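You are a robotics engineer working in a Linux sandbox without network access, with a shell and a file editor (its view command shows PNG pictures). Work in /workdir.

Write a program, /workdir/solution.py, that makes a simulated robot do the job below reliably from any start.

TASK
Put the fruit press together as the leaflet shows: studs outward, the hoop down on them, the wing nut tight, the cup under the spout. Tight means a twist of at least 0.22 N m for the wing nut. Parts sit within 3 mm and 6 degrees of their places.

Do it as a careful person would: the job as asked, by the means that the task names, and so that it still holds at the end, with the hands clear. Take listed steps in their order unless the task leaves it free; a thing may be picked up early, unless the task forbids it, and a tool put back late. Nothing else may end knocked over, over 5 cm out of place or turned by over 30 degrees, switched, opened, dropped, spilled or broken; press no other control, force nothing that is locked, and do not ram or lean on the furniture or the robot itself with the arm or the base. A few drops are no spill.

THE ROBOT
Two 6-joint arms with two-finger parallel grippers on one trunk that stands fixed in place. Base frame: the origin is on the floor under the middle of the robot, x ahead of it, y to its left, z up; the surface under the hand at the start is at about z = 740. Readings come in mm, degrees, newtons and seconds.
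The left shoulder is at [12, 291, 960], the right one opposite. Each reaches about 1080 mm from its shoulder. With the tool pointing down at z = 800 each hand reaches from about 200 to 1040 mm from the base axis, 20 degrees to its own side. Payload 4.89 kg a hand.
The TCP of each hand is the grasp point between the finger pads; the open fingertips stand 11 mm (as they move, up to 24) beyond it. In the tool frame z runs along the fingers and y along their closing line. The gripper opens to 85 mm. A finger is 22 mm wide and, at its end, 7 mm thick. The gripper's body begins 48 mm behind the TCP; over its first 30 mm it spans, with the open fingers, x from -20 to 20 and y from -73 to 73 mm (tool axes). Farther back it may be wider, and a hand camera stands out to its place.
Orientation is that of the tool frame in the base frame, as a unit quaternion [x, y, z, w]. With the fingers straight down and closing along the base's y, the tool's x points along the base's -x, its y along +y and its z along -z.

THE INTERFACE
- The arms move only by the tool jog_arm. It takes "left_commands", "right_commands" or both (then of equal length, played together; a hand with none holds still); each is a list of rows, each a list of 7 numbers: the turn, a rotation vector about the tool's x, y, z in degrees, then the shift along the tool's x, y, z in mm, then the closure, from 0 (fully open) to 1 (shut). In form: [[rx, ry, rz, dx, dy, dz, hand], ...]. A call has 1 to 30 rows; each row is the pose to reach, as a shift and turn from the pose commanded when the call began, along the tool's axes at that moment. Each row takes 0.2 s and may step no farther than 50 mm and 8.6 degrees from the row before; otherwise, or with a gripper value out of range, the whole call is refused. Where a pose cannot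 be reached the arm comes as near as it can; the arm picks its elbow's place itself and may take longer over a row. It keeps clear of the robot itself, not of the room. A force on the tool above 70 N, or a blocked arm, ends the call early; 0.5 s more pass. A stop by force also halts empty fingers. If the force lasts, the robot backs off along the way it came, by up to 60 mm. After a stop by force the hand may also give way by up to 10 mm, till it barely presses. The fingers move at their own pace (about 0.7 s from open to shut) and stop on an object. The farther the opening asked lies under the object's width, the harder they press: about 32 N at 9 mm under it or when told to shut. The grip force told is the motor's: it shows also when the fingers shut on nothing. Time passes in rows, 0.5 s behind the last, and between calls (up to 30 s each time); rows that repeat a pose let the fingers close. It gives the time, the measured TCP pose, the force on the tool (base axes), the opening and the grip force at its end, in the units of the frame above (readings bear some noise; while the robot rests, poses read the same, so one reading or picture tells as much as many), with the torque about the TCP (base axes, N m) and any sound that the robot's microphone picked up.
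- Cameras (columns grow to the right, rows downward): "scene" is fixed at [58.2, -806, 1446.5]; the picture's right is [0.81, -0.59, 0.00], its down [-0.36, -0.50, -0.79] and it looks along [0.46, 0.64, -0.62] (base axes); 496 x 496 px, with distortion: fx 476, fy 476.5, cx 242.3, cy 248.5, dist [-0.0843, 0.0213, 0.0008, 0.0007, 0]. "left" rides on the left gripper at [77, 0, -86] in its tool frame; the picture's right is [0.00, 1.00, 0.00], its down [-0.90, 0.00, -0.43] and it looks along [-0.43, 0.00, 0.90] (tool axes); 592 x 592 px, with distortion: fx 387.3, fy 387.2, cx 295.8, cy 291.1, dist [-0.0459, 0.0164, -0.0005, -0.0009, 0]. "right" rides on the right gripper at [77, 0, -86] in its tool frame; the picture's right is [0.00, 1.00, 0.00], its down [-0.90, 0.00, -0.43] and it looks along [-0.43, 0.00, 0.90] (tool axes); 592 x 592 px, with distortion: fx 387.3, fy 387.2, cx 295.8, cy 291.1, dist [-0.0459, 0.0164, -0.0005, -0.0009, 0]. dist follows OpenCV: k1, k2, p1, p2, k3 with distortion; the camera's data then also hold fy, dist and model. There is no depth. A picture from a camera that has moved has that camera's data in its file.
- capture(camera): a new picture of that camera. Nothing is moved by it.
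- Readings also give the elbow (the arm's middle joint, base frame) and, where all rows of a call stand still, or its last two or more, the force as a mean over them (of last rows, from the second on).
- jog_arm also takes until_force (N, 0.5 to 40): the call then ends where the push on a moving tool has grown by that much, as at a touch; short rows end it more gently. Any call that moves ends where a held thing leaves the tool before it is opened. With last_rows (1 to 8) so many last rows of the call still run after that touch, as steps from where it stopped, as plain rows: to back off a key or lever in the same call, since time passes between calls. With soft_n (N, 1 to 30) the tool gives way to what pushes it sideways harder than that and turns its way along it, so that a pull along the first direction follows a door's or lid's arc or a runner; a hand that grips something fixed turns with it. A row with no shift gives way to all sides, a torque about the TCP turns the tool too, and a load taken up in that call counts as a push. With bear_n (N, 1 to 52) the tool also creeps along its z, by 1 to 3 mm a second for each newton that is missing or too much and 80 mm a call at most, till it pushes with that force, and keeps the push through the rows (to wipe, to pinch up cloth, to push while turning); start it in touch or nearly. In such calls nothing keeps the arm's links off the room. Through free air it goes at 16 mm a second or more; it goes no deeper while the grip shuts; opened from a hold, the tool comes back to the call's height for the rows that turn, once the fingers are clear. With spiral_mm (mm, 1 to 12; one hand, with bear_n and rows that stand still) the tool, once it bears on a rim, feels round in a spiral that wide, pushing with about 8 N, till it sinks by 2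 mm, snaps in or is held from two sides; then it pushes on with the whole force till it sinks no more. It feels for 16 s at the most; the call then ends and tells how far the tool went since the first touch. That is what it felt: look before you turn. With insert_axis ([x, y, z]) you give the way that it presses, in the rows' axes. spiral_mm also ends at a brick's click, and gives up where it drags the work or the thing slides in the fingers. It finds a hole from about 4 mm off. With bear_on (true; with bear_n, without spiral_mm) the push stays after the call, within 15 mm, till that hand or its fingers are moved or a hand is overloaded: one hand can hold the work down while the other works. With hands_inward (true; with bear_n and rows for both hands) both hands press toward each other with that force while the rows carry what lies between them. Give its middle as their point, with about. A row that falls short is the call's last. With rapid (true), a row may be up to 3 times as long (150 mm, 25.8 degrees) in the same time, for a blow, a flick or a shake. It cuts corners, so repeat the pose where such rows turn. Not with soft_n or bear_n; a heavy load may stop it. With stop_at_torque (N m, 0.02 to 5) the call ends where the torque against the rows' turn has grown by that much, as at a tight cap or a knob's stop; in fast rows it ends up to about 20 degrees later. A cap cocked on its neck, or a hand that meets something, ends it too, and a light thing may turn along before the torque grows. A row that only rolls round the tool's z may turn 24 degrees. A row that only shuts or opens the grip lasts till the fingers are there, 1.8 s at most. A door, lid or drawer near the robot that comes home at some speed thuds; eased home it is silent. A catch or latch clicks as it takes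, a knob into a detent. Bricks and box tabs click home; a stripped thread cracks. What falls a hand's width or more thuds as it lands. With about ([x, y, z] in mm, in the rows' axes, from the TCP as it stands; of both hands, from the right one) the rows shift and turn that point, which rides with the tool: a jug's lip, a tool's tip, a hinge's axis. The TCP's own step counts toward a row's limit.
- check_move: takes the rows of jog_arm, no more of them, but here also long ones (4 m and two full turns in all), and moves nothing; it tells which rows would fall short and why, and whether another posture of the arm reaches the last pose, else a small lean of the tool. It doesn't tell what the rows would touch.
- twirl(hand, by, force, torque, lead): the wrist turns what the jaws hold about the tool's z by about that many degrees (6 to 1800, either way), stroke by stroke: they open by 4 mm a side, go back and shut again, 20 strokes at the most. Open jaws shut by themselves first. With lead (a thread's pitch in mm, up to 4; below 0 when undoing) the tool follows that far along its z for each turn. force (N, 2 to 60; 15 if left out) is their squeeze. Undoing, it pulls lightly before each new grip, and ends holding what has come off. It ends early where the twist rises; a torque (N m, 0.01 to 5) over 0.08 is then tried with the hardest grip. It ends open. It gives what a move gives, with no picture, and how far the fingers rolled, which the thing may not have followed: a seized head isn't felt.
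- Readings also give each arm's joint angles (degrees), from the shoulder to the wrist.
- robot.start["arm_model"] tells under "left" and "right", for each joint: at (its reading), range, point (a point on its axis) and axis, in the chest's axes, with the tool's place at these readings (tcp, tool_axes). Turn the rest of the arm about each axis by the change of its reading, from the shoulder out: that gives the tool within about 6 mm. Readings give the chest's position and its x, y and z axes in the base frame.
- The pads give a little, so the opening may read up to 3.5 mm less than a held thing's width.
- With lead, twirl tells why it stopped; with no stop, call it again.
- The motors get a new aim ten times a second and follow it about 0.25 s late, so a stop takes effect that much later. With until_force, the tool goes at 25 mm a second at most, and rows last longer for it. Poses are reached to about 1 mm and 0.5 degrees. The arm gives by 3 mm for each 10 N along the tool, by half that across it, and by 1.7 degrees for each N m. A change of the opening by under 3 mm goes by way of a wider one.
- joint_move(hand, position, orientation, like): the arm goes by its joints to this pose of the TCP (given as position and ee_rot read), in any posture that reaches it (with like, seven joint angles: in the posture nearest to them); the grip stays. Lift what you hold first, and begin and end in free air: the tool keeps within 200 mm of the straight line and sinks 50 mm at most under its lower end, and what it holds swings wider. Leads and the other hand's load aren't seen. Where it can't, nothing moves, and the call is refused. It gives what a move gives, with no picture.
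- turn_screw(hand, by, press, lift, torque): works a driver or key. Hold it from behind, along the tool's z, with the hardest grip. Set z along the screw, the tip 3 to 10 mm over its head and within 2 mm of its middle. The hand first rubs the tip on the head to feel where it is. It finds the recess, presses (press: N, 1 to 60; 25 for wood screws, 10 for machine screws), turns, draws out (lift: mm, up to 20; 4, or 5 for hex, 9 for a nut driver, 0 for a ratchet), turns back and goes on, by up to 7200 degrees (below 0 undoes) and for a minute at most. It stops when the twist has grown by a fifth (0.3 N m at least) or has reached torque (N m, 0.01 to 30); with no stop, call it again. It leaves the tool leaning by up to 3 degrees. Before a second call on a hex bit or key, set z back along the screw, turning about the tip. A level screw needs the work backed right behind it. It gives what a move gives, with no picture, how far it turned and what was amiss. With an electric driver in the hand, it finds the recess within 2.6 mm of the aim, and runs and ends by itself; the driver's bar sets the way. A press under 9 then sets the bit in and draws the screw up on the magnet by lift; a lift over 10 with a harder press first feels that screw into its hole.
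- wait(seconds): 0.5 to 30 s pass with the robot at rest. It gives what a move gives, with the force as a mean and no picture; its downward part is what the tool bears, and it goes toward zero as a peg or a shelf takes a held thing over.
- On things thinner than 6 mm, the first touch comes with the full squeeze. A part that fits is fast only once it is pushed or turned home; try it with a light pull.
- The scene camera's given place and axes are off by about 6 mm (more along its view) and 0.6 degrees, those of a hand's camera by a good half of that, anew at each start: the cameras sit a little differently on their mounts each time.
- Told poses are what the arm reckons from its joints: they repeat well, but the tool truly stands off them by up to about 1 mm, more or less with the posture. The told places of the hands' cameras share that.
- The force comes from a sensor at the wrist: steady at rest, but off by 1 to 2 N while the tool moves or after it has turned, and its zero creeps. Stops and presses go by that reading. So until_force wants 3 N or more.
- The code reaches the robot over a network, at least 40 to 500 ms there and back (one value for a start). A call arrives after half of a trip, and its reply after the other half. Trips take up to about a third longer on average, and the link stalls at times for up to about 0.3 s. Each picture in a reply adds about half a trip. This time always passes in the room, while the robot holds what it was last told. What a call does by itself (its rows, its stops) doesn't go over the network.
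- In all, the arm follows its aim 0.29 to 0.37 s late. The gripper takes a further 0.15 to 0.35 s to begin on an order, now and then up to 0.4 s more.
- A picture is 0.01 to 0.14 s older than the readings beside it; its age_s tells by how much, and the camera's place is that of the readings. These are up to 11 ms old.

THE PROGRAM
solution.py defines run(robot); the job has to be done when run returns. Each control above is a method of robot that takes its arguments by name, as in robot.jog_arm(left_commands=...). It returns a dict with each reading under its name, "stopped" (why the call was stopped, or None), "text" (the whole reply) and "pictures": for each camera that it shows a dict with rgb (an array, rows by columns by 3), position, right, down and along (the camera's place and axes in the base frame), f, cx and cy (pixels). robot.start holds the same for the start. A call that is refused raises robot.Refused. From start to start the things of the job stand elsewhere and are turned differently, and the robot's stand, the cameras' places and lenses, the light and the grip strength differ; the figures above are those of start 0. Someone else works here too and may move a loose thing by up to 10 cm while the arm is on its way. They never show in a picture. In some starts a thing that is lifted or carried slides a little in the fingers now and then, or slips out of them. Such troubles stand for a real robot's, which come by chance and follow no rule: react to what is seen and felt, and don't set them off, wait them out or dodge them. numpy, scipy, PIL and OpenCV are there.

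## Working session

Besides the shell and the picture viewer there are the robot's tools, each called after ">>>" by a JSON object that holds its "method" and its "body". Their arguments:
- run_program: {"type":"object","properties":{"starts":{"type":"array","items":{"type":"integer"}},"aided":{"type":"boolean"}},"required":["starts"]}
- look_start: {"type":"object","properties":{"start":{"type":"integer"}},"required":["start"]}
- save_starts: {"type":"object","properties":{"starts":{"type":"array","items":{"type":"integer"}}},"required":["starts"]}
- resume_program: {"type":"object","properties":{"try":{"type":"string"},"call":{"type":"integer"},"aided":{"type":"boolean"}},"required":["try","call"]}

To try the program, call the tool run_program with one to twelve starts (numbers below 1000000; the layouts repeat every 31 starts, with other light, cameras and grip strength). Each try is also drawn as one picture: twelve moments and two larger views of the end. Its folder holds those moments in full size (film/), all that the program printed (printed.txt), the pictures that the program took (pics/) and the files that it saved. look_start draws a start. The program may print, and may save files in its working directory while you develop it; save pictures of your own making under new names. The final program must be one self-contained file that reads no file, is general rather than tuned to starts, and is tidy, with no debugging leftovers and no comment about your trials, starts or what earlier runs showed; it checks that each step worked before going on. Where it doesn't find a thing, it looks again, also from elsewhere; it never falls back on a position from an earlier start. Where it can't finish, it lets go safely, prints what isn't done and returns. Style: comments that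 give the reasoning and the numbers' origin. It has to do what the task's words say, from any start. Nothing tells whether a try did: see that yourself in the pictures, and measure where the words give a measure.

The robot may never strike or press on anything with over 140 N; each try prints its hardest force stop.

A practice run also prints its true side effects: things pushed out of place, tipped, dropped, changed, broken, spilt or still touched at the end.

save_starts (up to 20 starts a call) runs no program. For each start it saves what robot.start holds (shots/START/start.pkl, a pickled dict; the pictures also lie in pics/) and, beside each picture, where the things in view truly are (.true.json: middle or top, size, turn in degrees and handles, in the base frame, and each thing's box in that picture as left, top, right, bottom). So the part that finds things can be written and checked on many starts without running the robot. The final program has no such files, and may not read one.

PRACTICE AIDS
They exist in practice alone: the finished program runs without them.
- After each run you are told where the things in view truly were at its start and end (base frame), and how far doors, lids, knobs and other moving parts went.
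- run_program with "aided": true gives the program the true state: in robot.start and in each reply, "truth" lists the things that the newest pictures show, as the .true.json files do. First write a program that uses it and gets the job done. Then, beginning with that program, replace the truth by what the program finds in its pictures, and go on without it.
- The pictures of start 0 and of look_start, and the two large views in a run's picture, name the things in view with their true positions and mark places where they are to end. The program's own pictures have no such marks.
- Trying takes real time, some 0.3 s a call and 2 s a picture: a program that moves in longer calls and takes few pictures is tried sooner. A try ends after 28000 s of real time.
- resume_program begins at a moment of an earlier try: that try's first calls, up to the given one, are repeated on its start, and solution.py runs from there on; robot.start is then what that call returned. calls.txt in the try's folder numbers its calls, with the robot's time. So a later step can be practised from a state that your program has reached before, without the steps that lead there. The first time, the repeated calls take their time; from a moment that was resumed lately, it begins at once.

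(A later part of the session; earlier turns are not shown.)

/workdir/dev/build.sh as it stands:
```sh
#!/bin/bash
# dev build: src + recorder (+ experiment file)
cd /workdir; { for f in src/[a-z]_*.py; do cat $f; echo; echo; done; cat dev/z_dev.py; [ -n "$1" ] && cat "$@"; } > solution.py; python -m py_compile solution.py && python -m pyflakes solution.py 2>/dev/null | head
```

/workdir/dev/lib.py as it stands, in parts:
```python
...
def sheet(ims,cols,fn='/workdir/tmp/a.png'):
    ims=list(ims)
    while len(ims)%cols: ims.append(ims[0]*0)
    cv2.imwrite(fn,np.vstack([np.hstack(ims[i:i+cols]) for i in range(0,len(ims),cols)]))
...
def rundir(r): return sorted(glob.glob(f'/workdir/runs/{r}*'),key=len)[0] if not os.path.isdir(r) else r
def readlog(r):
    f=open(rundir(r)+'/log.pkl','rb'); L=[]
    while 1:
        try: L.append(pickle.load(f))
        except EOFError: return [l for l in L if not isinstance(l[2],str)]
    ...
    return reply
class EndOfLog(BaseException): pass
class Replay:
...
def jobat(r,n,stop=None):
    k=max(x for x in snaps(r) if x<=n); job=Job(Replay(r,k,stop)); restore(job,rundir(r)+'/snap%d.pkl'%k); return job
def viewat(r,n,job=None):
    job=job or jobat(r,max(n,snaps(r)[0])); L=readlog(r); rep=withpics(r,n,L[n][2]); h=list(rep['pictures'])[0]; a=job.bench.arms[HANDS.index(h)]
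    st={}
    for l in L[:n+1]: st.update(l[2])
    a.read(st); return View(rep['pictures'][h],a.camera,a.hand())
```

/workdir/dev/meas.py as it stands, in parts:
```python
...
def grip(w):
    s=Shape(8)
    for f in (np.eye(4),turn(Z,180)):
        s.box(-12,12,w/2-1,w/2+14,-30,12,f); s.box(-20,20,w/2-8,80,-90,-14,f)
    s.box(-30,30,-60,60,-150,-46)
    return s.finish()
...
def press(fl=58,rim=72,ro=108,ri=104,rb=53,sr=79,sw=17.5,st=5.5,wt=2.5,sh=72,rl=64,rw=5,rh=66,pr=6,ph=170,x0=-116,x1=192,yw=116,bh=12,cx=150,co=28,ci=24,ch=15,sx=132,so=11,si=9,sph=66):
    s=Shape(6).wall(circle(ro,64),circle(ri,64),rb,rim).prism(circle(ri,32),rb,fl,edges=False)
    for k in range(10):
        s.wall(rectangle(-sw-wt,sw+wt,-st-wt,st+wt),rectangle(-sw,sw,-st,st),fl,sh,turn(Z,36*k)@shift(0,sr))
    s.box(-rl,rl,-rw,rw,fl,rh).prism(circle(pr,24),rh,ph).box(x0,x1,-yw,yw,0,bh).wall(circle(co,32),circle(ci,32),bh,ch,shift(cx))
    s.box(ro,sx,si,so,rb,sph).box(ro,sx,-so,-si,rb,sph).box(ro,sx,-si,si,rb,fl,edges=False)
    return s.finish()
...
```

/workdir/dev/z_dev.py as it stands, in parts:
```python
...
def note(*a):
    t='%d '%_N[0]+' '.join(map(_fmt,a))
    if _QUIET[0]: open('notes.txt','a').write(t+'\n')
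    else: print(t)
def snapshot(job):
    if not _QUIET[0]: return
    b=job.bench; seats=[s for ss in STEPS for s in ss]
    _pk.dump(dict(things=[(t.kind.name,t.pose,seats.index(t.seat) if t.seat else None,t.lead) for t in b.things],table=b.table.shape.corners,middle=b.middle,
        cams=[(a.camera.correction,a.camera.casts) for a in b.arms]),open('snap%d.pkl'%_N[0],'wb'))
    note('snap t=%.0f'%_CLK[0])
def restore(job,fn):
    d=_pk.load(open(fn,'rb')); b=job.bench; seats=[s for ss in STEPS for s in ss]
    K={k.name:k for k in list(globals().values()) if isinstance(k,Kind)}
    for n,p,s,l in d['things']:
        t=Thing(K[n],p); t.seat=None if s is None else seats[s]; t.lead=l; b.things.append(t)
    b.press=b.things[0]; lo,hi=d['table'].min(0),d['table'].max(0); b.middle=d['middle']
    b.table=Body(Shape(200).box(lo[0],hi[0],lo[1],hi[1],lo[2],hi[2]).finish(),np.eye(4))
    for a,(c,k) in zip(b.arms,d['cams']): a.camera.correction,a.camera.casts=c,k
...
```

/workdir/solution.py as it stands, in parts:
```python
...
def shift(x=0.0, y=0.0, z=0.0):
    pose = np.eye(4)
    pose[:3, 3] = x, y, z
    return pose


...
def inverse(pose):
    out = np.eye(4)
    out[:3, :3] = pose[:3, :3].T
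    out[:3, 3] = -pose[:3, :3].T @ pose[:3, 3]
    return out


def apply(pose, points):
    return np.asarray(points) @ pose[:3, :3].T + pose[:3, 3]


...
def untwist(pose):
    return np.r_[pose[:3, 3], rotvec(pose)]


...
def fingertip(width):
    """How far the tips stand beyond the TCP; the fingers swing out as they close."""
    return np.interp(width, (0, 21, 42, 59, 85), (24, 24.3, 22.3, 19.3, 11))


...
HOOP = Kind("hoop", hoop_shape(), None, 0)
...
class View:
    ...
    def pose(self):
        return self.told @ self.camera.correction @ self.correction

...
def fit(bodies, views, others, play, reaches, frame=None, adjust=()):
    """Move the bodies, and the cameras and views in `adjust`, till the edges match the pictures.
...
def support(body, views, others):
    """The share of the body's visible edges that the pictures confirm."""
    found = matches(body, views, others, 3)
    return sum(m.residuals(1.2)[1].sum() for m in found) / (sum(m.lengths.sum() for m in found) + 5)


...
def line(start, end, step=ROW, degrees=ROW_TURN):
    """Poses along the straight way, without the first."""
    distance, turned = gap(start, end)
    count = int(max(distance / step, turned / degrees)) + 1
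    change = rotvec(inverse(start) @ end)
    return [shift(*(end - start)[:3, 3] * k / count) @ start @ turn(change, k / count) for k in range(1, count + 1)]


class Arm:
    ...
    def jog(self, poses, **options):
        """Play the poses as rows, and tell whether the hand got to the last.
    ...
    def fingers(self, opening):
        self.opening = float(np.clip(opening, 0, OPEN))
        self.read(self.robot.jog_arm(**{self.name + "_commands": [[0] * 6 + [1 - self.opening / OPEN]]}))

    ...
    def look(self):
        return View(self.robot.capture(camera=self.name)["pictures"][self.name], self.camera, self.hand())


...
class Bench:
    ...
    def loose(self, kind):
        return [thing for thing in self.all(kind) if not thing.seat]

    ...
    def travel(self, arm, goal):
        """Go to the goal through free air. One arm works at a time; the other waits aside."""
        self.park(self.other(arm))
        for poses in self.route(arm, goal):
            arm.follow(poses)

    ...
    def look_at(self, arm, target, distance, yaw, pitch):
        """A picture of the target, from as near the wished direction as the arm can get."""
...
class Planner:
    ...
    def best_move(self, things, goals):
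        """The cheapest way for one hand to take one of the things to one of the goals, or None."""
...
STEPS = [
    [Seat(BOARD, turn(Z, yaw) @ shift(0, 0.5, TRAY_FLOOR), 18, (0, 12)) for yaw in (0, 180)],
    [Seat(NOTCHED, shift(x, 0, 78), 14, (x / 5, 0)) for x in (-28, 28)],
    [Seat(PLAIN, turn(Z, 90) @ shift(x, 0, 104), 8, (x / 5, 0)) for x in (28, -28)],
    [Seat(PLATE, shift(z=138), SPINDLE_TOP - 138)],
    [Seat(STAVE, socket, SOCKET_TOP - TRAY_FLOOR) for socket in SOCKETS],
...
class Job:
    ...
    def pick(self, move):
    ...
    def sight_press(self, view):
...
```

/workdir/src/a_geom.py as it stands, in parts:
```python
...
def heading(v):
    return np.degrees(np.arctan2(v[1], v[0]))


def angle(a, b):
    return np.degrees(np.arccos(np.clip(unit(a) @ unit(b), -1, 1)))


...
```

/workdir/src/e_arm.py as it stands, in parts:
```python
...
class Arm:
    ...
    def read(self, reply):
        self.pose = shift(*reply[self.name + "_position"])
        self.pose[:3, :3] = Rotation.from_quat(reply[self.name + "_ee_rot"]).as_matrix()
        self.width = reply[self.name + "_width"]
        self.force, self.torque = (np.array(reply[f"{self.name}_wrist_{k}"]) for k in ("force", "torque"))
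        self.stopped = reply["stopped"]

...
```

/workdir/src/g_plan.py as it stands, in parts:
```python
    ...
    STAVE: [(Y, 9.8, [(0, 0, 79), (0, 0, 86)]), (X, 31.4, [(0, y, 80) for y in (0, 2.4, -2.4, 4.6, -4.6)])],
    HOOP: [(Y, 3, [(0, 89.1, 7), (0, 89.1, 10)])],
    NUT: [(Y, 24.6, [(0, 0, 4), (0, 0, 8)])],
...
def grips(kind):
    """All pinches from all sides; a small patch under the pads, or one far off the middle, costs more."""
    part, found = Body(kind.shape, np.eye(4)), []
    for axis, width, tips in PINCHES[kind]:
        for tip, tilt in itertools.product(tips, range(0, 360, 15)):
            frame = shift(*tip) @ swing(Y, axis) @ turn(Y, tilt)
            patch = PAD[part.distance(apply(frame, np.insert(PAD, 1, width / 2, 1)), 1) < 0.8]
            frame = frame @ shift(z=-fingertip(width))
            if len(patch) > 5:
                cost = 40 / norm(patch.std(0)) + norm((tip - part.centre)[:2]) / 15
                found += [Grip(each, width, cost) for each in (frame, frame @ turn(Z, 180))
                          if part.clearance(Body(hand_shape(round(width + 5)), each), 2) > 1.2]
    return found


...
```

>>> {"method": "run_program", "body": {"starts": [0,2]}}

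```text
start 0: the program ran to its end; ended at 199 s after 89 calls; force stops 0; side effects: none; picture: runs/011_start0/film.png
truly, at the start (base frame, mm): press base middle [593.0, -76.0, 825.0], turned -87.0 degrees; basket stave middle [357.0, 451.0, 789.0], turned -99.0 degrees; basket stave middle [471.0, 326.0, 789.0], turned 106.0 degrees; basket stave middle [505.0, 118.0, 789.0], turned -107.0 degrees; basket stave middle [610.0, 137.0, 789.0], turned 114.0 degrees; basket stave middle [369.0, 95.0, 789.0], turned 117.0 degrees; basket stave middle [412.0, 271.0, 799.0], turned 82.0 degrees; basket stave middle [418.0, 476.0, 789.0], turned -116.0 degrees; basket stave middle [550.0, 458.0, 789.0], turned 70.0 degrees; basket stave middle [558.0, 143.0, 789.0], turned 87.0 degrees; basket stave middle [492.0, 382.0, 789.0], turned 85.0 degrees; iron hoop middle [614.0, 289.0, 748.0], turned -91.0 degrees; half round board middle [356.0, -401.0, 754.0], turned 35.0 degrees; notched block middle [790.0, -361.0, 757.0], turned 26.0 degrees; plain block middle [609.0, -321.0, 757.0], turned -130.0 degrees; half round board middle [499.0, -365.0, 754.0], turned -86.0 degrees
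truly, at the end (base frame, mm): press base middle [593.0, -76.0, 825.0], turned -87.0 degrees; basket stave middle [357.0, 451.0, 789.0], turned -99.0 degrees; basket stave middle [471.0, 326.0, 789.0], turned 106.0 degrees; basket stave middle [505.0, 118.0, 789.0], turned -107.0 degrees; basket stave middle [610.0, 137.0, 789.0], turned 114.0 degrees; basket stave middle [369.0, 95.0, 789.0], turned 117.0 degrees; basket stave middle [412.0, 271.0, 799.0], turned 82.0 degrees; basket stave middle [418.0, 476.0, 789.0], turned -116.0 degrees; basket stave middle [550.0, 458.0, 789.0], turned 70.0 degrees; basket stave middle [558.0, 143.0, 789.0], turned 87.0 degrees; basket stave middle [492.0, 382.0, 789.0], turned 85.0 degrees; iron hoop middle [614.0, 289.0, 748.0], turned -91.0 degrees; half round board middle [553.0, -42.0, 818.0], turned 93.0 degrees; notched block middle [790.0, -361.0, 757.0], turned 26.0 degrees; plain block middle [609.0, -321.0, 757.0], turned -130.0 degrees; half round board middle [629.0, -38.0, 818.0], turned -87.0 degrees
w(poses)
    ~~~~~~~~~~^^^^^^^
  File "solution.py", line 1070, in follow
    raise Trouble(f"the {self.name} arm stopped short: {self.stopped}")
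<run_path>.Trouble: the right arm stopped short: stopped in row 11 (right hand): the held thing left the tool; the commanded pose is now the measured one

start 2: the program ran to its end; ended at 681 s after 358 calls; force stops 0; side effects: none; picture: runs/011_start2/film.png
truly, at the start (base frame, mm): press base middle [613.0, -26.0, 825.0], turned -94.0 degrees; basket stave middle [437.0, 459.0, 789.0], turned -7.0 degrees; basket stave middle [498.0, 331.0, 789.0], turned -46.0 degrees; basket stave middle [320.0, 223.0, 789.0], turned 87.0 degrees; basket stave middle [564.0, 430.0, 789.0], turned 18.0 degrees; basket stave middle [369.0, -162.0, 789.0], turned -8.0 degrees; basket stave middle [509.0, 441.0, 789.0], turned -98.0 degrees; basket stave middle [464.0, 418.0, 789.0], turned 155.0 degrees; basket stave middle [340.0, 167.0, 789.0], turned -162.0 degrees; basket stave middle [515.0, 238.0, 789.0], turned 129.0 degrees; basket stave middle [513.0, 190.0, 789.0], turned 151.0 degrees; iron hoop middle [645.0, 261.0, 748.0], turned -176.0 degrees; half round board middle [388.0, -380.0, 754.0], turned -90.0 degrees; notched block middle [689.0, -261.0, 757.0], turned -135.0 degrees; plain block middle [612.0, -409.0, 757.0], turned 100.0 degrees; half round board middle [479.0, -480.0, 754.0], turned 78.0 degrees
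truly, at the end (base frame, mm): press base middle [613.0, -26.0, 825.0], turned -94.0 degrees; basket stave middle [585.0, -67.0, 853.0], turned -22.0 degrees; basket stave middle [551.0, 63.0, 853.0], turned -129.0 degrees; basket stave middle [680.0, -44.0, 853.0], turned 50.0 degrees; basket stave middle [636.0, -71.0, 853.0], turned 14.0 degrees; basket stave middle [699.0, 5.0, 853.0], turned 86.0 degrees; basket stave middle [595.0, 91.0, 853.0], turned -166.0 degrees; basket stave middle [646.0, 87.0, 853.0], turned 158.0 degrees; basket stave middle [685.0, 55.0, 853.0], turned 122.0 degrees; basket stave middle [545.0, -35.0, 853.0], turned -58.0 degrees; basket stave middle [533.0, 15.0, 853.0], turned -94.0 degrees; iron hoop middle [645.0, 261.0, 748.0], turned -176.0 degrees; half round board middle [654.0, 8.0, 818.0], turned -94.0 degrees; notched block middle [614.0, -18.0, 835.0], turned -94.0 degrees; plain block middle [587.0, 11.0, 861.0], turned 177.0 degrees; half round board middle [576.0, 12.0, 818.0], turned 87.0 degrees
```

```bash
cd /workdir; cat runs/011_start0/notes.txt | head -22; tail -1 runs/011_start0/notes.txt; grep -v -e press -e snap runs/011_start2/notes.txt
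```

```text
43 snap t=77
45 pick half-round board [-0.1 0.5 0.1] 0.73 0.00
49   width 30.00 29.40
53   press [0 0.3 0.5 0 -0.1 0] 0.71
53   load [0.1 0.1 -0.5 -0.3 -0.9 -0.2] 0.68 [0.1 0.2 -0.4 -0.1 -0.6 -0.1] 0.68
57   peck 0 0 [0.6 -0.4 -0.3] [0.5 0.2 0] [-0.4 0.8 1.4]
61   press [-0.4 -0.4 0 0 0.1 0] 0.73
61   sits [-0.1 0.3 -0.5 0.2 0.3 0.1] 0.76
61 snap t=138
64 pick half-round board [-0.1 0 -0.2] 0.81 0.00
68   width 16.00 15.10
72   press [0.7 -0.6 -0.1 -0.1 -0.1 0] 0.75
72   load [0.2 0.9 -0.3 0.7 0.2 -0.1] 0.73 [0.2 0.7 -0.2 0.3 0.2 -0.1] 0.72
76   peck 0 0 [0.3 -0.1 0] [0 -0.1 -0.3] [1.1 -1.3 4.8]
80   press [-0.1 -0.1 -0.1 0.1 0.1 0] 0.78
80   sits [0.4 -0.6 0 -0.6 0 0.3] 0.83
80 snap t=179
83 pick notched block [-0.3 0.4 0] 0.88 0.00
87   width 24.10 24
89 STOPPED stopped in row 11 (right hand): the held thing left the tool; the commanded pose is now the measured one
89 EXC Traceback (most recent call last):
  File "solution.py", line 1569, in run
89 END real 324 cpu 36 clock 199
45 pick half-round board [-0.2 -0.5 0] 0.71 0.00
49   width 30.00 29.40
54   load [-0.1 0.1 0.1 0.1 -0.6 -0.1] 0.81 [-0.2 0.1 0.1 0 -0.5 -0.1] 0.81
58   peck 0 0 [0.1 -0.1 0.2] [0.3 -0.1 -0.5] [-0.6 0.6 0.7]
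62   sits [-0.3 0.3 -0.5 -0.1 0.2 0.1] 0.77
65 pick half-round board [0.2 -0.4 -0.1] 0.75 0.00
69   width 30.00 29.40
74   load [-0.1 0 0.4 0.3 -0.2 -0.8] 0.74 [0 0.4 0.3 -0.1 -0.3 0.1] 0.72
78   peck 0 0 [0.8 0.1 -0.8] [0 0.1 -0.2] [0.2 0.2 2.6]
82   sits [0 0.3 -0.7 -0.1 -0.2 0.4] 0.81
85 pick notched block [-0.3 0.2 -0.2] 0.81 0.00
89   width 24.10 24
93   load [-0.4 0.7 0.8 -0.2 -1.1 0] 0.73 [0 0.7 0 -0.1 -1.1 0] 0.71
97   peck 0 0 [-0.8 -0.9 -0.4] [0.1 0.9 -0.2] [-1.8 -0.8 0.5]
101   sits [-0.7 0.2 -0.5 0.3 0.1 0] 0.84
104 pick notched block [0.1 -0.1 0.2] 0.82 0.00
108   width 24.10 24
112   load [0 0.4 0.2 0 -0.1 0.4] 0.81 [0 0.5 0.2 0 -0.1 0.3] 0.81
116   peck 0 0 [0.1 -0.5 -0.2] [0.2 0.3 -0.4] [1.1 0 3.7]
120   sits [0.3 0.1 -0.5 0 0 -0.1] 0.87
122 pick plain block [-0.1 -0.3 0] 0.83 0.00
126   width 24.10 24
131   load [-1.2 0.7 0.6 0.2 0 0] 0.85 [-1 0.6 0.1 0.1 -0.1 0] 0.84
135   peck 0 0 [-0.3 0 -0.4] [0.8 0.2 -0.7] [3.8 -1.1 5.1]
139   sits [-0.7 0.1 -0.5 0.5 0 -0.2] 0.90
141 pick plain block [0 -0.1 0] 0.84 0.00
145   width 24.10 24
149   load [-1 0.5 0.2 0 0.2 0] 0.81 [-0.9 0.5 0 0 0.1 0] 0.81
153   peck 0 0 [0.5 0.1 0.2] [0.1 -0.3 -0.2] [2.3 0.2 2.8]
157   sits [0.3 0.5 -0.4 0.6 0 0.3] 0.91
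164   width 31.90 32
169   load [0 0.8 -0.6 -0.1 0.2 0] 0.70 [0 0.8 -0.5 -0.1 0.1 0] 0.69
172   peck 0 0 [0.2 0.4 -0.2] [-0.2 -0.1 -0.2] [2.7 0.1 2.5]
176   sits [0.3 -0.2 0 0.1 0.1 0.4] 0.78
178 pick stave [0.6 0 0.4] 0.75 4.54
182   width 10.10 9.80
186   load [-0.1 1 -0.6 0.3 -0.1 0.1] 0.86 [-0.4 1 -0.1 0.3 0 0.1] 0.86
189   peck 0 0 [0.3 0.6 0.5] [0.2 -0.1 -1] [2.9 0.3 1.5]
193   sits [-0.2 0.4 0.1 0.1 0.2 -0.4] 0.88
195 pick stave [-1.1 0.2 -0.1] 0.77 6.13
199   width 10.10 9.80
203   load [1.3 0.3 -1.5 0.4 -0.5 0.1] 0.85 [0.4 0.3 -0.1 0.3 -0.2 0] 0.84
206   peck 0 0 [0 -0.7 0.4] [0.1 0.3 0] [-1.7 0.2 0.1]
210   sits [-0.1 0.2 0.1 0.2 -0.4 0.1] 0.86
212 pick stave [0.6 -1.8 0.2] 0.86 6.19
216   width 10.10 9.80
220   load [-0.1 0.8 0 0.4 0.1 0] 0.85 [0 0.7 0 0.3 0.1 0] 0.85
223   peck 0 0 [-0.5 0.2 0.3] [0.1 -0.1 -0.2] [0 0.2 0.6]
227   sits [0.5 0.3 0 0.1 -0.2 -0.3] 0.86
230 pick stave [-0.6 0.5 -0.4] 0.77 5.67
234   width 10.10 9.80
238   load [0.9 0.6 -2 0.4 -0.4 0] 0.88 [-0.2 0.5 -0.1 0.3 0.2 -0.1] 0.86
241   peck 0 0 [0.2 0.2 0] [-0.1 -0.3 -0.1] [-0.2 0.5 3.7]
245   sits [0.2 0 0.3 0.1 -0.3 0] 0.83
247 pick stave [0.1 -0.4 -0.2] 0.60 4.97
251   width 10.10 9.80
256   load [0.8 0 -2.2 -0.2 -0.1 0.1] 0.79 [-0.4 0 -0.1 -0.2 0.2 0.1] 0.79
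259   peck 0 0 [-0.1 0 -0.8] [0.1 0.4 -0.3] [-0.4 -0.1 0.1]
263   sits [0.2 0.2 0.1 0.2 -0.2 -0.3] 0.76
265 pick stave [-0.2 -0.3 -0.2] 0.62 4.57
269   width 10.10 9.80
273   load [-0.2 0.3 -1.6 -0.1 -0.2 0] 0.86 [-1 0.2 -0.2 -0.1 0 0] 0.85
276   peck 0 0 [0 -0.5 0.1] [0 -0.2 0.3] [2.1 0.6 2.2]
280   sits [0.1 0.1 0.1 0 0.3 0.2] 0.81
282 pick stave [0 -0.7 0.3] 0.65 5.12
286   width 10.10 9.80
291   load [0.6 0.7 -0.7 0.1 0.2 -0.2] 0.74 [0.2 0.6 -0.1 0.1 0.3 -0.1] 0.75
294   peck 0 0 [0.1 0.5 0.3] [-0.1 -0.1 16.5] [-0.1 0 0.3]
298   peck 1 0 [-0.3 -0.1 0.6] [0.3 -0.6 0.2] [-0.2 0.2 1.8]
302   sits [0.2 0.1 0.1 0.3 0.1 -1] 0.68
305 pick stave [0.4 -0.8 -0.8] 0.66 5.60
309   width 10.10 9.80
313   load [3.2 0.5 -2.3 0.1 1.9 0.3] 0.67 [1.5 0.5 -0.1 0.2 -0.2 0.1] 0.64
316   peck 0 0 [0.1 0.1 0.1] [0.2 0.2 0] [1.9 -0.4 2.2]
320   sits [0 0.2 0.2 0.2 -0.1 -0.2] 0.77
323 pick stave [0.4 0.6 0.8] 0.75 6.45
327   width 10.10 9.80
332   load [-0.8 0.9 3.4 -0.8 4.4 -0.2] 0.65 [0.3 1 -0.1 -0.4 0 0] 0.69
335   peck 0 0 [0.4 -0.4 0.2] [-0.1 0 -0.4] [3.8 0.7 4.8]
339   sits [0.1 0.9 0.1 0.4 0.4 -0.6] 0.75
342 pick stave [-0.2 0.6 -0.1] 0.71 5.83
346   width 10.10 9.80
351   load [0.8 -0.4 -1 0.6 -0.5 0] 0.80 [-0.3 -0.5 -0.1 0.5 0.1 -0.1] 0.79
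354   peck 0 0 [-0.1 -0.6 -0.4] [-0.1 -0.2 -0.2] [-2.2 -1.1 -2]
358   sits [0 0 0 0.2 -0.6 0.3] 0.73
358 END real 1125 cpu 47 clock 681
```

```bash
cd /workdir; ls runs/011_start0/film; python - <<'E'
exec(open('/workdir/dev/lib.py').read())
L=readlog('011_start0')
for l in L[86:90]: r=l[2]; print(l[0],len(l[1]['right_commands']),r['clock'],r['right_position'],r['right_width'],r['right_grip_force'],r['right_wrist_force'],r['right_wrist_torque'],[ (k,v) for k,v in r.items() if not k.startswith(('left','right','chest','text','clock'))])
print(L[89][2]['text'][-400:]); print(L[57][2]['text'][-400:])
ims=[cv2.imread(f) for f in sorted(glob.glob('runs/011_start0/film/*'))]; print([i.shape for i in ims])
sheet([cv2.resize(i,None,fx=.7,fy=.7,interpolation=cv2.INTER_AREA) for i in ims[-2:]],2)
E
```

```text
00_0s.png
01_7s.png
02_26s.png
03_46s.png
04_58s.png
05_70s.png
06_106s.png
07_120s.png
08_136s.png
09_161s.png
10_184s.png
11_199s.png
jog_arm 8 192.9 [650.5, -414.4, 785.3] 44.0 0.0 [-0.2, 0.1, -0.2] [-0.02, -0.01, 0.02] [('stopped', None), ('pictures', {})]
jog_arm 1 194.5 [650.4, -414.4, 785.2] 24.1 28.9 [-0.3, 0.1, -0.1] [-0.05, -0.05, 0.0] [('stopped', None), ('pictures', {})]
jog_arm 4 196.2 [650.8, -414.8, 805.0] 24.1 28.8 [-0.1, -0.2, -1.6] [0.03, 0.0, 0.0] [('stopped', None), ('pictures', {})]
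jog_arm 16 199.1 [645.3, -311.3, 924.9] 14.0 0.1 [0.0, 0.3, 0.0] [-0.05, 0.01, 0.0] [('stopped', 'stopped in row 11 (right hand): the held thing left the tool; the commanded pose is now the measured one'), ('stopped in row 11 (right hand)', 'the held thing left the tool; the commanded pose is now the measured one'), ('pictures', {})]
orce: 0.1
right_joint angles: [-2.4, 19.2, 0.0, 100.6, 119.8, 90.4, -1.9]
right_elbow: [199.9, -419.0, 1361.0]
right joints allow a turn about the tool's z of: [170.0, -170.0]
chest position: [-0.3, 0.5, 959.9]
chest axes: [[1.0, 0.0004, 0.0001], [-0.0004, 1.0, -0.0003], [-0.0001, 0.0003, 1.0]]
stopped in row 11 (right hand): the held thing left the tool; the commanded pose is now the measured one
 35.4, 0.0, 88.7, 123.8, 89.8, 20.0]
right_elbow: [283.9, -318.9, 1306.9]
right joints allow a turn about the tool's z of: [150.0, -190.0]
chest position: [-0.1, 0.1, 959.9]
chest axes: [[1.0, 0.0, 0.0], [0.0, 1.0, 0.0], [0.0, 0.0, 1.0]]
stopped in row 19 (right hand): the force on the tool changed by as much as was asked; the commanded pose now lies on the row's line, as far along as the tool got
[(400, 640, 3), (400, 640, 3), (400, 640, 3), (400, 640, 3), (400, 640, 3), (400, 640, 3), (400, 640, 3), (400, 640, 3), (400, 640, 3), (400, 640, 3), (400, 640, 3), (400, 640, 3)]
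```

View /workdir/runs/011_start0/film.png

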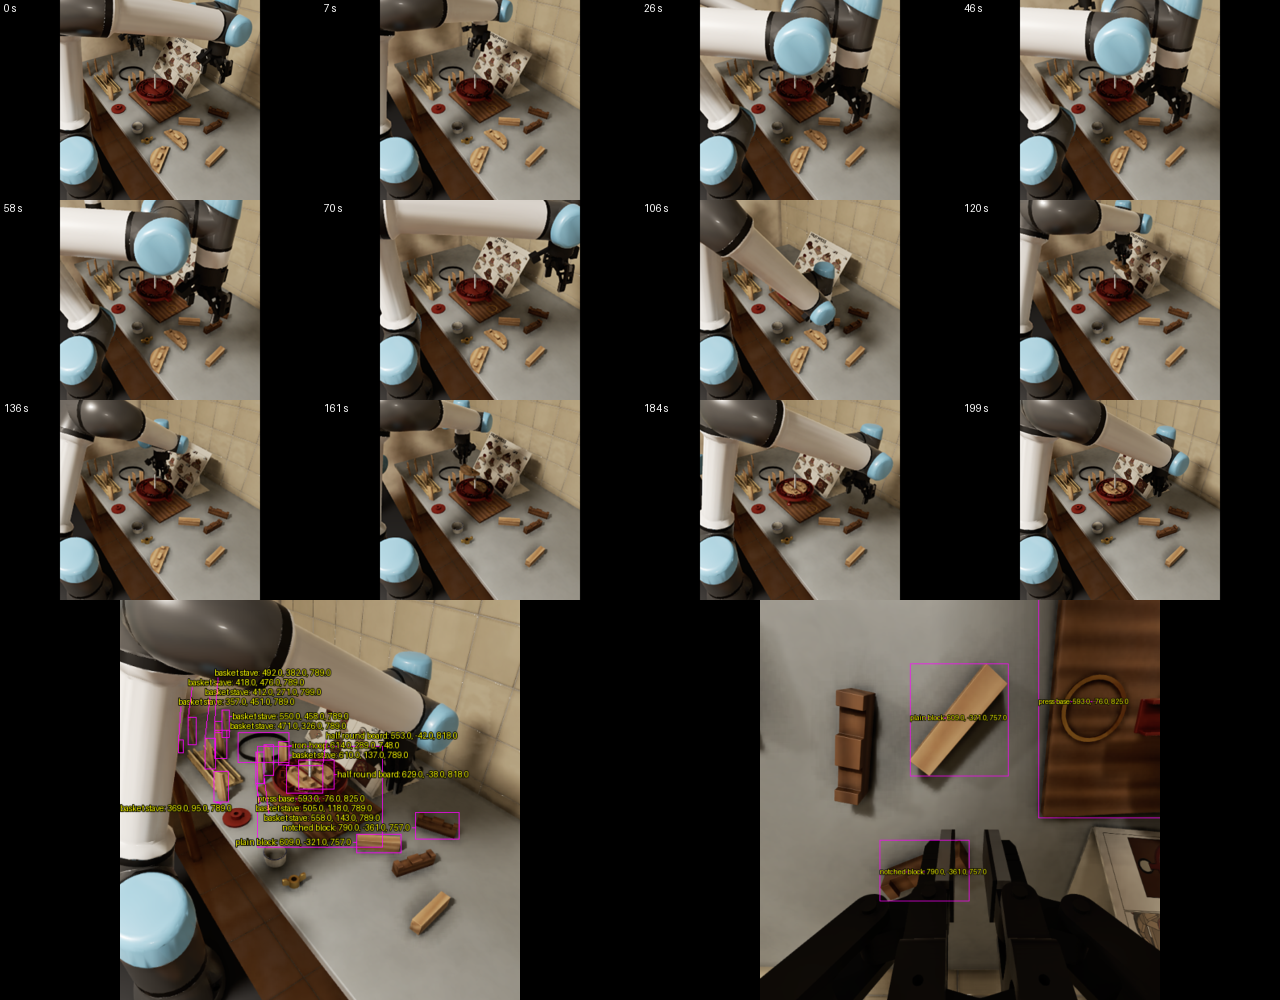

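```bash
cd /workdir
cat > dev/x1.py <<'E'
def experiment(robot):
    job=Job(robot); restore(job,'/workdir/runs/011_start2/snap358.pkl'); b=job.bench; press=b.press
    seat=STEPS[5][0]
    move=job.planner.best_move(b.loose(HOOP),[press.pose@seat.pose@shift(z=28)]); arm=move.arm
    note(move.arm.name,apply(move.grip.frame,fingertip(3)*Z),move.pick.opening,move.place.opening,inverse(press.pose)[:3]@(move.place.pose@move.grip.frame)[:,3])
    job.pick(move); arm.read(robot.wait(seconds=.5)); note('F',arm.force,arm.torque*100,arm.width)
    spin = inverse(press.pose @ seat.pose@shift(z=28)) @ move.place.pose
    tool=lambda z:press.pose @ seat.pose @ shift(0,0, z) @ spin @ inverse(arm.hold)
    b.travel(arm,tool(60))
    view=arm.look(); job.sight_press(view)
    th=arm.load; e=th.pose
    fit([th],[view],b.things,(2,1,2,5,3,2),(25,12,5,3),arm.pose@shift(z=20)); note('hoop',untwist(shift(z=-20) @ inverse(arm.pose) @ th.pose @ inverse(arm.hold) @ shift(z=20)),support(th,[view],b.things),arm.width)
    arm.hold=inverse(arm.pose)@th.pose
    arm.move(tool(40),4)
    view=arm.look(); job.sight_press(view)
    fit([th],[view],b.things,(2,1,1,1,1,2),(8,5,3),arm.pose@shift(z=20)); note('hoop',untwist(shift(z=-20) @ inverse(arm.pose) @ th.pose @ inverse(arm.hold) @ shift(z=20)),support(th,[view],b.things),arm.width)
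    arm.hold=inverse(arm.pose)@th.pose
    f=arm.force
    arm.jog(line(arm.pose,tool(18),1.2),until_force=4); note('down',(arm.pose-tool(0))[:3,3],arm.force-f,arm.stopped)
    arm.look()
    arm.fingers(12); arm.load=None; note(robot.last['text'][-100:])
    arm.move(shift(z=60)@arm.pose,12); arm.fingers(85)
    view=arm.look(); job.sight_press(view)
    goal=th.pose=press.pose@seat.pose
    fit([th],[view],b.things,(2,2,8,4,4,1),(20,8,4,3)); note('sits',untwist(inverse(goal)@th.pose),support(th,[view],b.things))
    th.seat=seat
    b.look_at(arm,press.pose[:3,3]+[0,0,140],300,0,50)
    snapshot(job)
E
dev/build.sh dev/x1.py
```

```text
(no output)
```

>>> {"method": "resume_program", "body": {"try": "011_start2", "call": 358}}

```text
start 2: the program ran to its end; ended at 699 s after 10 calls; force stops 0; side effects: none; picture: runs/012_start2/film.png
truly, at the start (base frame, mm): press base middle [613.0, -26.0, 825.0], turned -94.0 degrees; basket stave middle [437.0, 459.0, 789.0], turned -7.0 degrees; basket stave middle [498.0, 331.0, 789.0], turned -46.0 degrees; basket stave middle [320.0, 223.0, 789.0], turned 87.0 degrees; basket stave middle [564.0, 430.0, 789.0], turned 18.0 degrees; basket stave middle [369.0, -162.0, 789.0], turned -8.0 degrees; basket stave middle [509.0, 441.0, 789.0], turned -98.0 degrees; basket stave middle [464.0, 418.0, 789.0], turned 155.0 degrees; basket stave middle [340.0, 167.0, 789.0], turned -162.0 degrees; basket stave middle [515.0, 238.0, 789.0], turned 129.0 degrees; basket stave middle [513.0, 190.0, 789.0], turned 151.0 degrees; iron hoop middle [645.0, 261.0, 748.0], turned -176.0 degrees; half round board middle [388.0, -380.0, 754.0], turned -90.0 degrees; notched block middle [689.0, -261.0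, 757.0], turned -135.0 degrees; plain block middle [612.0, -409.0, 757.0], turned 100.0 degrees; half round board middle [479.0, -480.0, 754.0], turned 78.0 degrees
truly, at the end (base frame, mm): press base middle [613.0, -26.0, 825.0], turned -94.0 degrees; basket stave middle [585.0, -67.0, 853.0], turned -22.0 degrees; basket stave middle [551.0, 63.0, 853.0], turned -129.0 degrees; basket stave middle [680.0, -44.0, 853.0], turned 50.0 degrees; basket stave middle [636.0, -71.0, 853.0], turned 14.0 degrees; basket stave middle [699.0, 5.0, 853.0], turned 86.0 degrees; basket stave middle [595.0, 91.0, 853.0], turned -166.0 degrees; basket stave middle [646.0, 87.0, 853.0], turned 158.0 degrees; basket stave middle [685.0, 55.0, 853.0], turned 122.0 degrees; basket stave middle [545.0, -35.0, 853.0], turned -58.0 degrees; basket stave middle [533.0, 15.0, 853.0], turned -94.0 degrees; iron hoop middle [649.0, 296.0, 748.0], turned -176.0 degrees; half round board middle [654.0, 8.0, 818.0], turned -94.0 degrees; notched block middle [614.0, -18.0, 835.0], turned -94.0 degrees; plain block middle [587.0, 11.0, 861.0], turned 177.0 degrees; half round board middle [576.0, 12.0, 818.0], turned 87.0 degrees
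llow(poses)
    ~~~~~~~~~~^^^^^^^
  File "solution.py", line 1070, in follow
    raise Trouble(f"the {self.name} arm stopped short: {self.stopped}")
<run_path>.Trouble: the left arm stopped short: stopped in row 7 (left hand): the held thing left the tool; the commanded pose is now the measured one
```

```bash
cd /workdir; d=$(ls -d runs/* | tail -1); echo $d; cat $d/notes.txt; ls $d/pics/*.png; head -3 $d/calls.txt; tail -2 $d/calls.txt
```

```text
runs/012_start2
0 left [0 89.1 10] 23 11 [-84.7 -27.5 192]
3 pick hoop [0.1 0.7 -0.1] 0.67 0.00
7   width 3.10 3
9 F [0.4 -0.2 -1.9] [8 6 -2] 3.60
10 STOPPED stopped in row 7 (left hand): the held thing left the tool; the commanded pose is now the measured one
10 EXC Traceback (most recent call last):
  File "solution.py", line 1568, in run
    if 'experiment' in globals(): experiment(robot)
                                  ~~~~~~~~~~^^^^^^^
  File "solution.py", line 1580, in experiment
    b.travel(arm,tool(60))
    ~~~~~~~~^^^^^^^^^^^^^^
  File "solution.py", line 1174, in travel
    arm.follow(poses)
    ~~~~~~~~~~^^^^^^^
  File "solution.py", line 1070, in follow
    raise Trouble(f"the {self.name} arm stopped short: {self.stopped}")
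<run_path>.Trouble: the left arm stopped short: stopped in row 7 (left hand): the held thing left the tool; the commanded pose is now the measured one

10 END real 38 cpu 1 clock 699
runs/012_start2/pics/404_left.png
runs/012_start2/pics/407_left.png
1 0.1 s capture
2 0.1 s capture
3 0.2 s capture
367 697.0 s wait
368 699.1 s jog_arm
```

```bash
cd /workdir; python - <<'E'
p='/workdir/dev/lib.py'; s=open(p).read()
a=s.index('def readlog'); b=s.index('class EndOfLog')
s=s[:a]+'''@functools.lru_cache(4)
def readlog(r):
    f=open(rundir(r)+'/log.pkl','rb'); L=[]
    while 1:
        try: L.append(pickle.load(f))
        except EOFError: break
    L=[l for l in L if not isinstance(l[2],str)]
    for k in ('left','right','scene'):
        P=[l[2]['pictures'][k] for l in L if k in (l[2].get('pictures') or {})]
        for p,fn in zip(P[::-1],sorted(glob.glob(rundir(r)+f'/pics/*_{k}.png'),key=lambda x:-int(os.path.basename(x).split('_')[0]))): p['file']=fn
    return L
def withpics(r,n,reply):
    reply=dict(reply)
    if reply.get('pictures'): reply['pictures']={k:dict(v,rgb=cv2.imread(v['file'])[:,:,::-1]) for k,v in reply['pictures'].items()}
    return reply
def raw(r,ns=None,size=444,cols=4):
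    L=readlog(r); ns=[n for n in (ns or range(1,len(L))) if n<len(L) and L[n][2].get('pictures')]
    ims=[cv2.resize(cv2.imread(list(L[n][2]['pictures'].values())[0]['file'])[::-1,::-1],(size,size),interpolation=cv2.INTER_AREA) for n in ns]
    for n,i in zip(ns,ims): cv2.putText(i,str(n),(5,18),0,.6,(255,255,255),2)
    sheet(ims,min(cols,len(ims)))
'''+s[b:]
open(p,'w').write(s)
p='/workdir/dev/x1.py'; s=open(p).read()
s=s.replace("    seat=STEPS[5][0]\n","""    seat=STEPS[5][0]
    G=grips(HOOP); G[:]=[g for g in G if abs(angle(g.frame[:3,2],-Z)-45)<1 and apply(g.frame,fingertip(3)*Z)[2]>9]
""").replace("tool(18)","tool(22)")
open(p,'w').write(s)
E
dev/build.sh dev/x1.py; echo 'd=$(ls -d /workdir/runs/* | tail -1); echo $d $(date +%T); cat $d/notes.txt | grep -v "^  *[~^]"; python -c "exec(open(\"/workdir/dev/lib.py\").read()); raw(\"$d\",size=${1:-370})"' > dev/last.sh; chmod +x dev/last.sh
```

```text
(no output)
```

>>> {"method": "resume_program", "body": {"try": "011_start2", "call": 358}}

```text
start 2: the program ran to its end; ended at 681 s after 0 calls; force stops 0; side effects: none; picture: runs/013_start2/film.png
truly, at the start (base frame, mm): press base middle [613.0, -26.0, 825.0], turned -94.0 degrees; basket stave middle [437.0, 459.0, 789.0], turned -7.0 degrees; basket stave middle [498.0, 331.0, 789.0], turned -46.0 degrees; basket stave middle [320.0, 223.0, 789.0], turned 87.0 degrees; basket stave middle [564.0, 430.0, 789.0], turned 18.0 degrees; basket stave middle [369.0, -162.0, 789.0], turned -8.0 degrees; basket stave middle [509.0, 441.0, 789.0], turned -98.0 degrees; basket stave middle [464.0, 418.0, 789.0], turned 155.0 degrees; basket stave middle [340.0, 167.0, 789.0], turned -162.0 degrees; basket stave middle [515.0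, 238.0, 789.0], turned 129.0 degrees; basket stave middle [513.0, 190.0, 789.0], turned 151.0 degrees; iron hoop middle [645.0, 261.0, 748.0], turned -176.0 degrees; half round board middle [388.0, -380.0, 754.0], turned -90.0 degrees; notched block middle [689.0, -261.0, 757.0], turned -135.0 degrees; plain block middle [612.0, -409.0, 757.0], turned 100.0 degrees; half round board middle [479.0, -480.0, 754.0], turned 78.0 degrees
truly, at the end (base frame, mm): press base middle [613.0, -26.0, 825.0], turned -94.0 degrees; basket stave middle [585.0, -67.0, 853.0], turned -22.0 degrees; basket stave middle [551.0, 63.0, 853.0], turned -129.0 degrees; basket stave middle [680.0, -44.0, 853.0], turned 50.0 degrees; basket stave middle [636.0, -71.0, 853.0], turned 14.0 degrees; basket stave middle [699.0, 5.0, 853.0], turned 86.0 degrees; basket stave middle [595.0, 91.0, 853.0], turned -166.0 degrees; basket stave middle [646.0, 87.0, 853.0], turned 158.0 degrees; basket stave middle [685.0, 55.0, 853.0], turned 122.0 degrees; basket stave middle [545.0, -35.0, 853.0], turned -58.0 degrees; basket stave middle [533.0, 15.0, 853.0], turned -94.0 degrees; iron hoop middle [645.0, 261.0, 748.0], turned -176.0 degrees; half round board middle [654.0, 8.0, 818.0], turned -94.0 degrees; notched block middle [614.0, -18.0, 835.0], turned -94.0 degrees; plain block middle [587.0, 11.0, 861.0], turned 177.0 degrees; half round board middle [576.0, 12.0, 818.0], turned 87.0 degrees
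^^^^^
  File "solution.py", line 1576, in experiment
    move=job.planner.best_move(b.loose(HOOP),[press.pose@seat.pose@shift(z=28)]); arm=move.arm
                                                                                      ^^^^^^^^
AttributeError: 'NoneType' object has no attribute 'arm'
```

```bash
/workdir/dev/last.sh
```

```text
/workdir/runs/013_start2 00:06:45
0 EXC Traceback (most recent call last):
  File "solution.py", line 1568, in run
    if 'experiment' in globals(): experiment(robot)
  File "solution.py", line 1576, in experiment
    move=job.planner.best_move(b.loose(HOOP),[press.pose@seat.pose@shift(z=28)]); arm=move.arm
AttributeError: 'NoneType' object has no attribute 'arm'

0 END real 0 cpu 0 clock 0Traceback (most recent call last):
  File "<string>", line 1, in <module>
    exec(open("/workdir/dev/lib.py").read()); raw("/workdir/runs/013_start2",size=370)
                                              ~~~^^^^^^^^^^^^^^^^^^^^^^^^^^^^^^^^^^^^^
  File "<string>", line 51, in raw
  File "<string>", line 6, in sheet
ZeroDivisionError: integer modulo by zero
```

View /workdir/tmp/a.png

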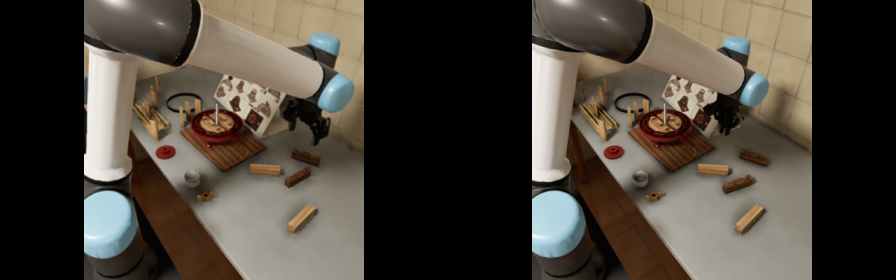

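```bash
cd /workdir; cat > tmp/h1.py <<'E'
exec(open('/workdir/dev/lib.py').read())
job=jobat('011_start2',358); b=job.bench; press=b.press; seat=STEPS[5][0]
G=grips(HOOP); print([(round(angle(g.frame[:3,2],-Z)),round(apply(g.frame,fingertip(3)*Z)[2]),round(g.cost,1)) for g in G][::2])
G[:]=[g for g in G if abs(angle(g.frame[:3,2],-Z)-45)<1 and apply(g.frame,fingertip(3)*Z)[2]>9]
for z in (24,26,28,30,32,34):
    m=job.planner.best_move(b.loose(HOOP),[press.pose@seat.pose@shift(z=z)])
    print(z,m and (m.cost,m.arm.name,heading((inverse(press.pose)@m.place.pose)[:,0])))
E
python tmp/h1.py
```

```text
[(180, 7, np.float64(11.8)), (165, 7, np.float64(11.9)), (15, 7, np.float64(11.7)), (0, 7, np.float64(11.6)), (15, 7, np.float64(11.7)), (150, 7, np.float64(12.2)), (165, 7, np.float64(11.9)), (180, 10, np.float64(11.6)), (165, 10, np.float64(11.6)), (15, 10, np.float64(11.9)), (0, 10, np.float64(11.8)), (15, 10, np.float64(11.9)), (30, 10, np.float64(12.2)), (165, 10, np.float64(11.6))]
24 None
26 None
28 None
30 None
32 None
34 None
```

```bash
cd /workdir; sed -i 's/HOOP: \[(Y, 3, \[(0, 89.1, 7), (0, 89.1, 10)\])\],/HOOP: [(Y, 3, [(0, 89.1, 2.5), (7.8, 89.1, 10.3), (-7.8, 89.1, 10.3)])],/' src/g_plan.py; sed -i 's/round(width + 5)), each), 2) > 1.2/round(width + 7)), each), 2) > 1.2/' src/g_plan.py; python tmp/h1.py | tail -6
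```

```text
24 (np.float64(57.25587651209486), 'left', np.float64(126.0))
26 (np.float64(50.50151378552636), 'left', np.float64(126.0))
28 (np.float64(47.560529788475776), 'left', np.float64(90.0))
30 (np.float64(45.81428423044487), 'left', np.float64(90.0))
32 (np.float64(44.7636105345915), 'left', np.float64(90.0))
34 (np.float64(44.667108398825235), 'left', np.float64(90.0))
```

```bash
cd /workdir; sed -i 's/shift(z=28)/shift(z=25)/g' dev/x1.py; dev/build.sh dev/x1.py
```

```text
(no output)
```

>>> {"method": "resume_program", "body": {"try": "011_start2", "call": 358}}

```text
start 2: the program ran to its end; ended at 718 s after 22 calls; force stops 0; side effects: none; picture: runs/014_start2/film.png
truly, at the start (base frame, mm): press base middle [613.0, -26.0, 825.0], turned -94.0 degrees; basket stave middle [437.0, 459.0, 789.0], turned -7.0 degrees; basket stave middle [498.0, 331.0, 789.0], turned -46.0 degrees; basket stave middle [320.0, 223.0, 789.0], turned 87.0 degrees; basket stave middle [564.0, 430.0, 789.0], turned 18.0 degrees; basket stave middle [369.0, -162.0, 789.0], turned -8.0 degrees; basket stave middle [509.0, 441.0, 789.0], turned -98.0 degrees; basket stave middle [464.0, 418.0, 789.0], turned 155.0 degrees; basket stave middle [340.0, 167.0, 789.0], turned -162.0 degrees; basket stave middle [515.0, 238.0, 789.0], turned 129.0 degrees; basket stave middle [513.0, 190.0, 789.0], turned 151.0 degrees; iron hoop middle [645.0, 261.0, 748.0], turned -176.0 degrees; half round board middle [388.0, -380.0, 754.0], turned -90.0 degrees; notched block middle [689.0, -261.0, 757.0], turned -135.0 degrees; plain block middle [612.0, -409.0, 757.0], turned 100.0 degrees; half round board middle [479.0, -480.0, 754.0], turned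 78.0 degrees
truly, at the end (base frame, mm): press base middle [613.0, -26.0, 825.0], turned -94.0 degrees; basket stave middle [585.0, -67.0, 853.0], turned -22.0 degrees; basket stave middle [551.0, 63.0, 853.0], turned -129.0 degrees; basket stave middle [680.0, -44.0, 853.0], turned 50.0 degrees; basket stave middle [636.0, -71.0, 853.0], turned 14.0 degrees; basket stave middle [699.0, 5.0, 853.0], turned 86.0 degrees; basket stave middle [595.0, 91.0, 853.0], turned -166.0 degrees; basket stave middle [646.0, 87.0, 853.0], turned 158.0 degrees; basket stave middle [685.0, 55.0, 853.0], turned 122.0 degrees; basket stave middle [545.0, -35.0, 853.0], turned -58.0 degrees; basket stave middle [533.0, 15.0, 853.0], turned -94.0 degrees; iron hoop middle [615.0, 10.0, 878.0], turned -158.0 degrees; half round board middle [654.0, 8.0, 818.0], turned -94.0 degrees; notched block middle [614.0, -18.0, 835.0], turned -94.0 degrees; plain block middle [587.0, 11.0, 861.0], turned 177.0 degrees; half round board middle [576.0, 12.0, 818.0], turned 87.0 degrees
```

```bash
/workdir/dev/last.sh
```

```text
/workdir/runs/014_start2 00:09:33
0 left [7.8 89.1 10.3] 23 11 [-66.7 -59.8 182.3]
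3 pick hoop [0.3 0.4 0.2] 0.78 0.00
7   width 3.10 3
9 F [0.1 0.3 -1.9] [12 6 -2] 3.60
12   press [-0.5 -0.6 -0.5 0 0 0.3] 0.66
12 hoop [0.4 0.3 0.4 -2.4 -0.5 0.8] 0.82 3.60
14   press [-0.3 0.7 -0.8 0 0 -0.1] 0.60
14 hoop [-0.5 -0.1 -0.2 0.2 -0.1 0.1] 0.82 3.60
15 down [0.2 0 22.2] [-0.6 0.2 -0.1] None
17 0]
chest position: [0.1, 0.0, 960.0]
chest axes: [[1.0, 0.0, 0.0], [0.0, 1.0, 0.0], [0.0, 0.0, 1.0]]
20   press [0.6 -0.4 0.4 0 0 -0.4] 0.64
20 sits [0.1 -0.1 0.3 0.3 -0.3 -0.1] 0.76
22 snap t=718
22 END real 77 cpu 2 clock 718
```

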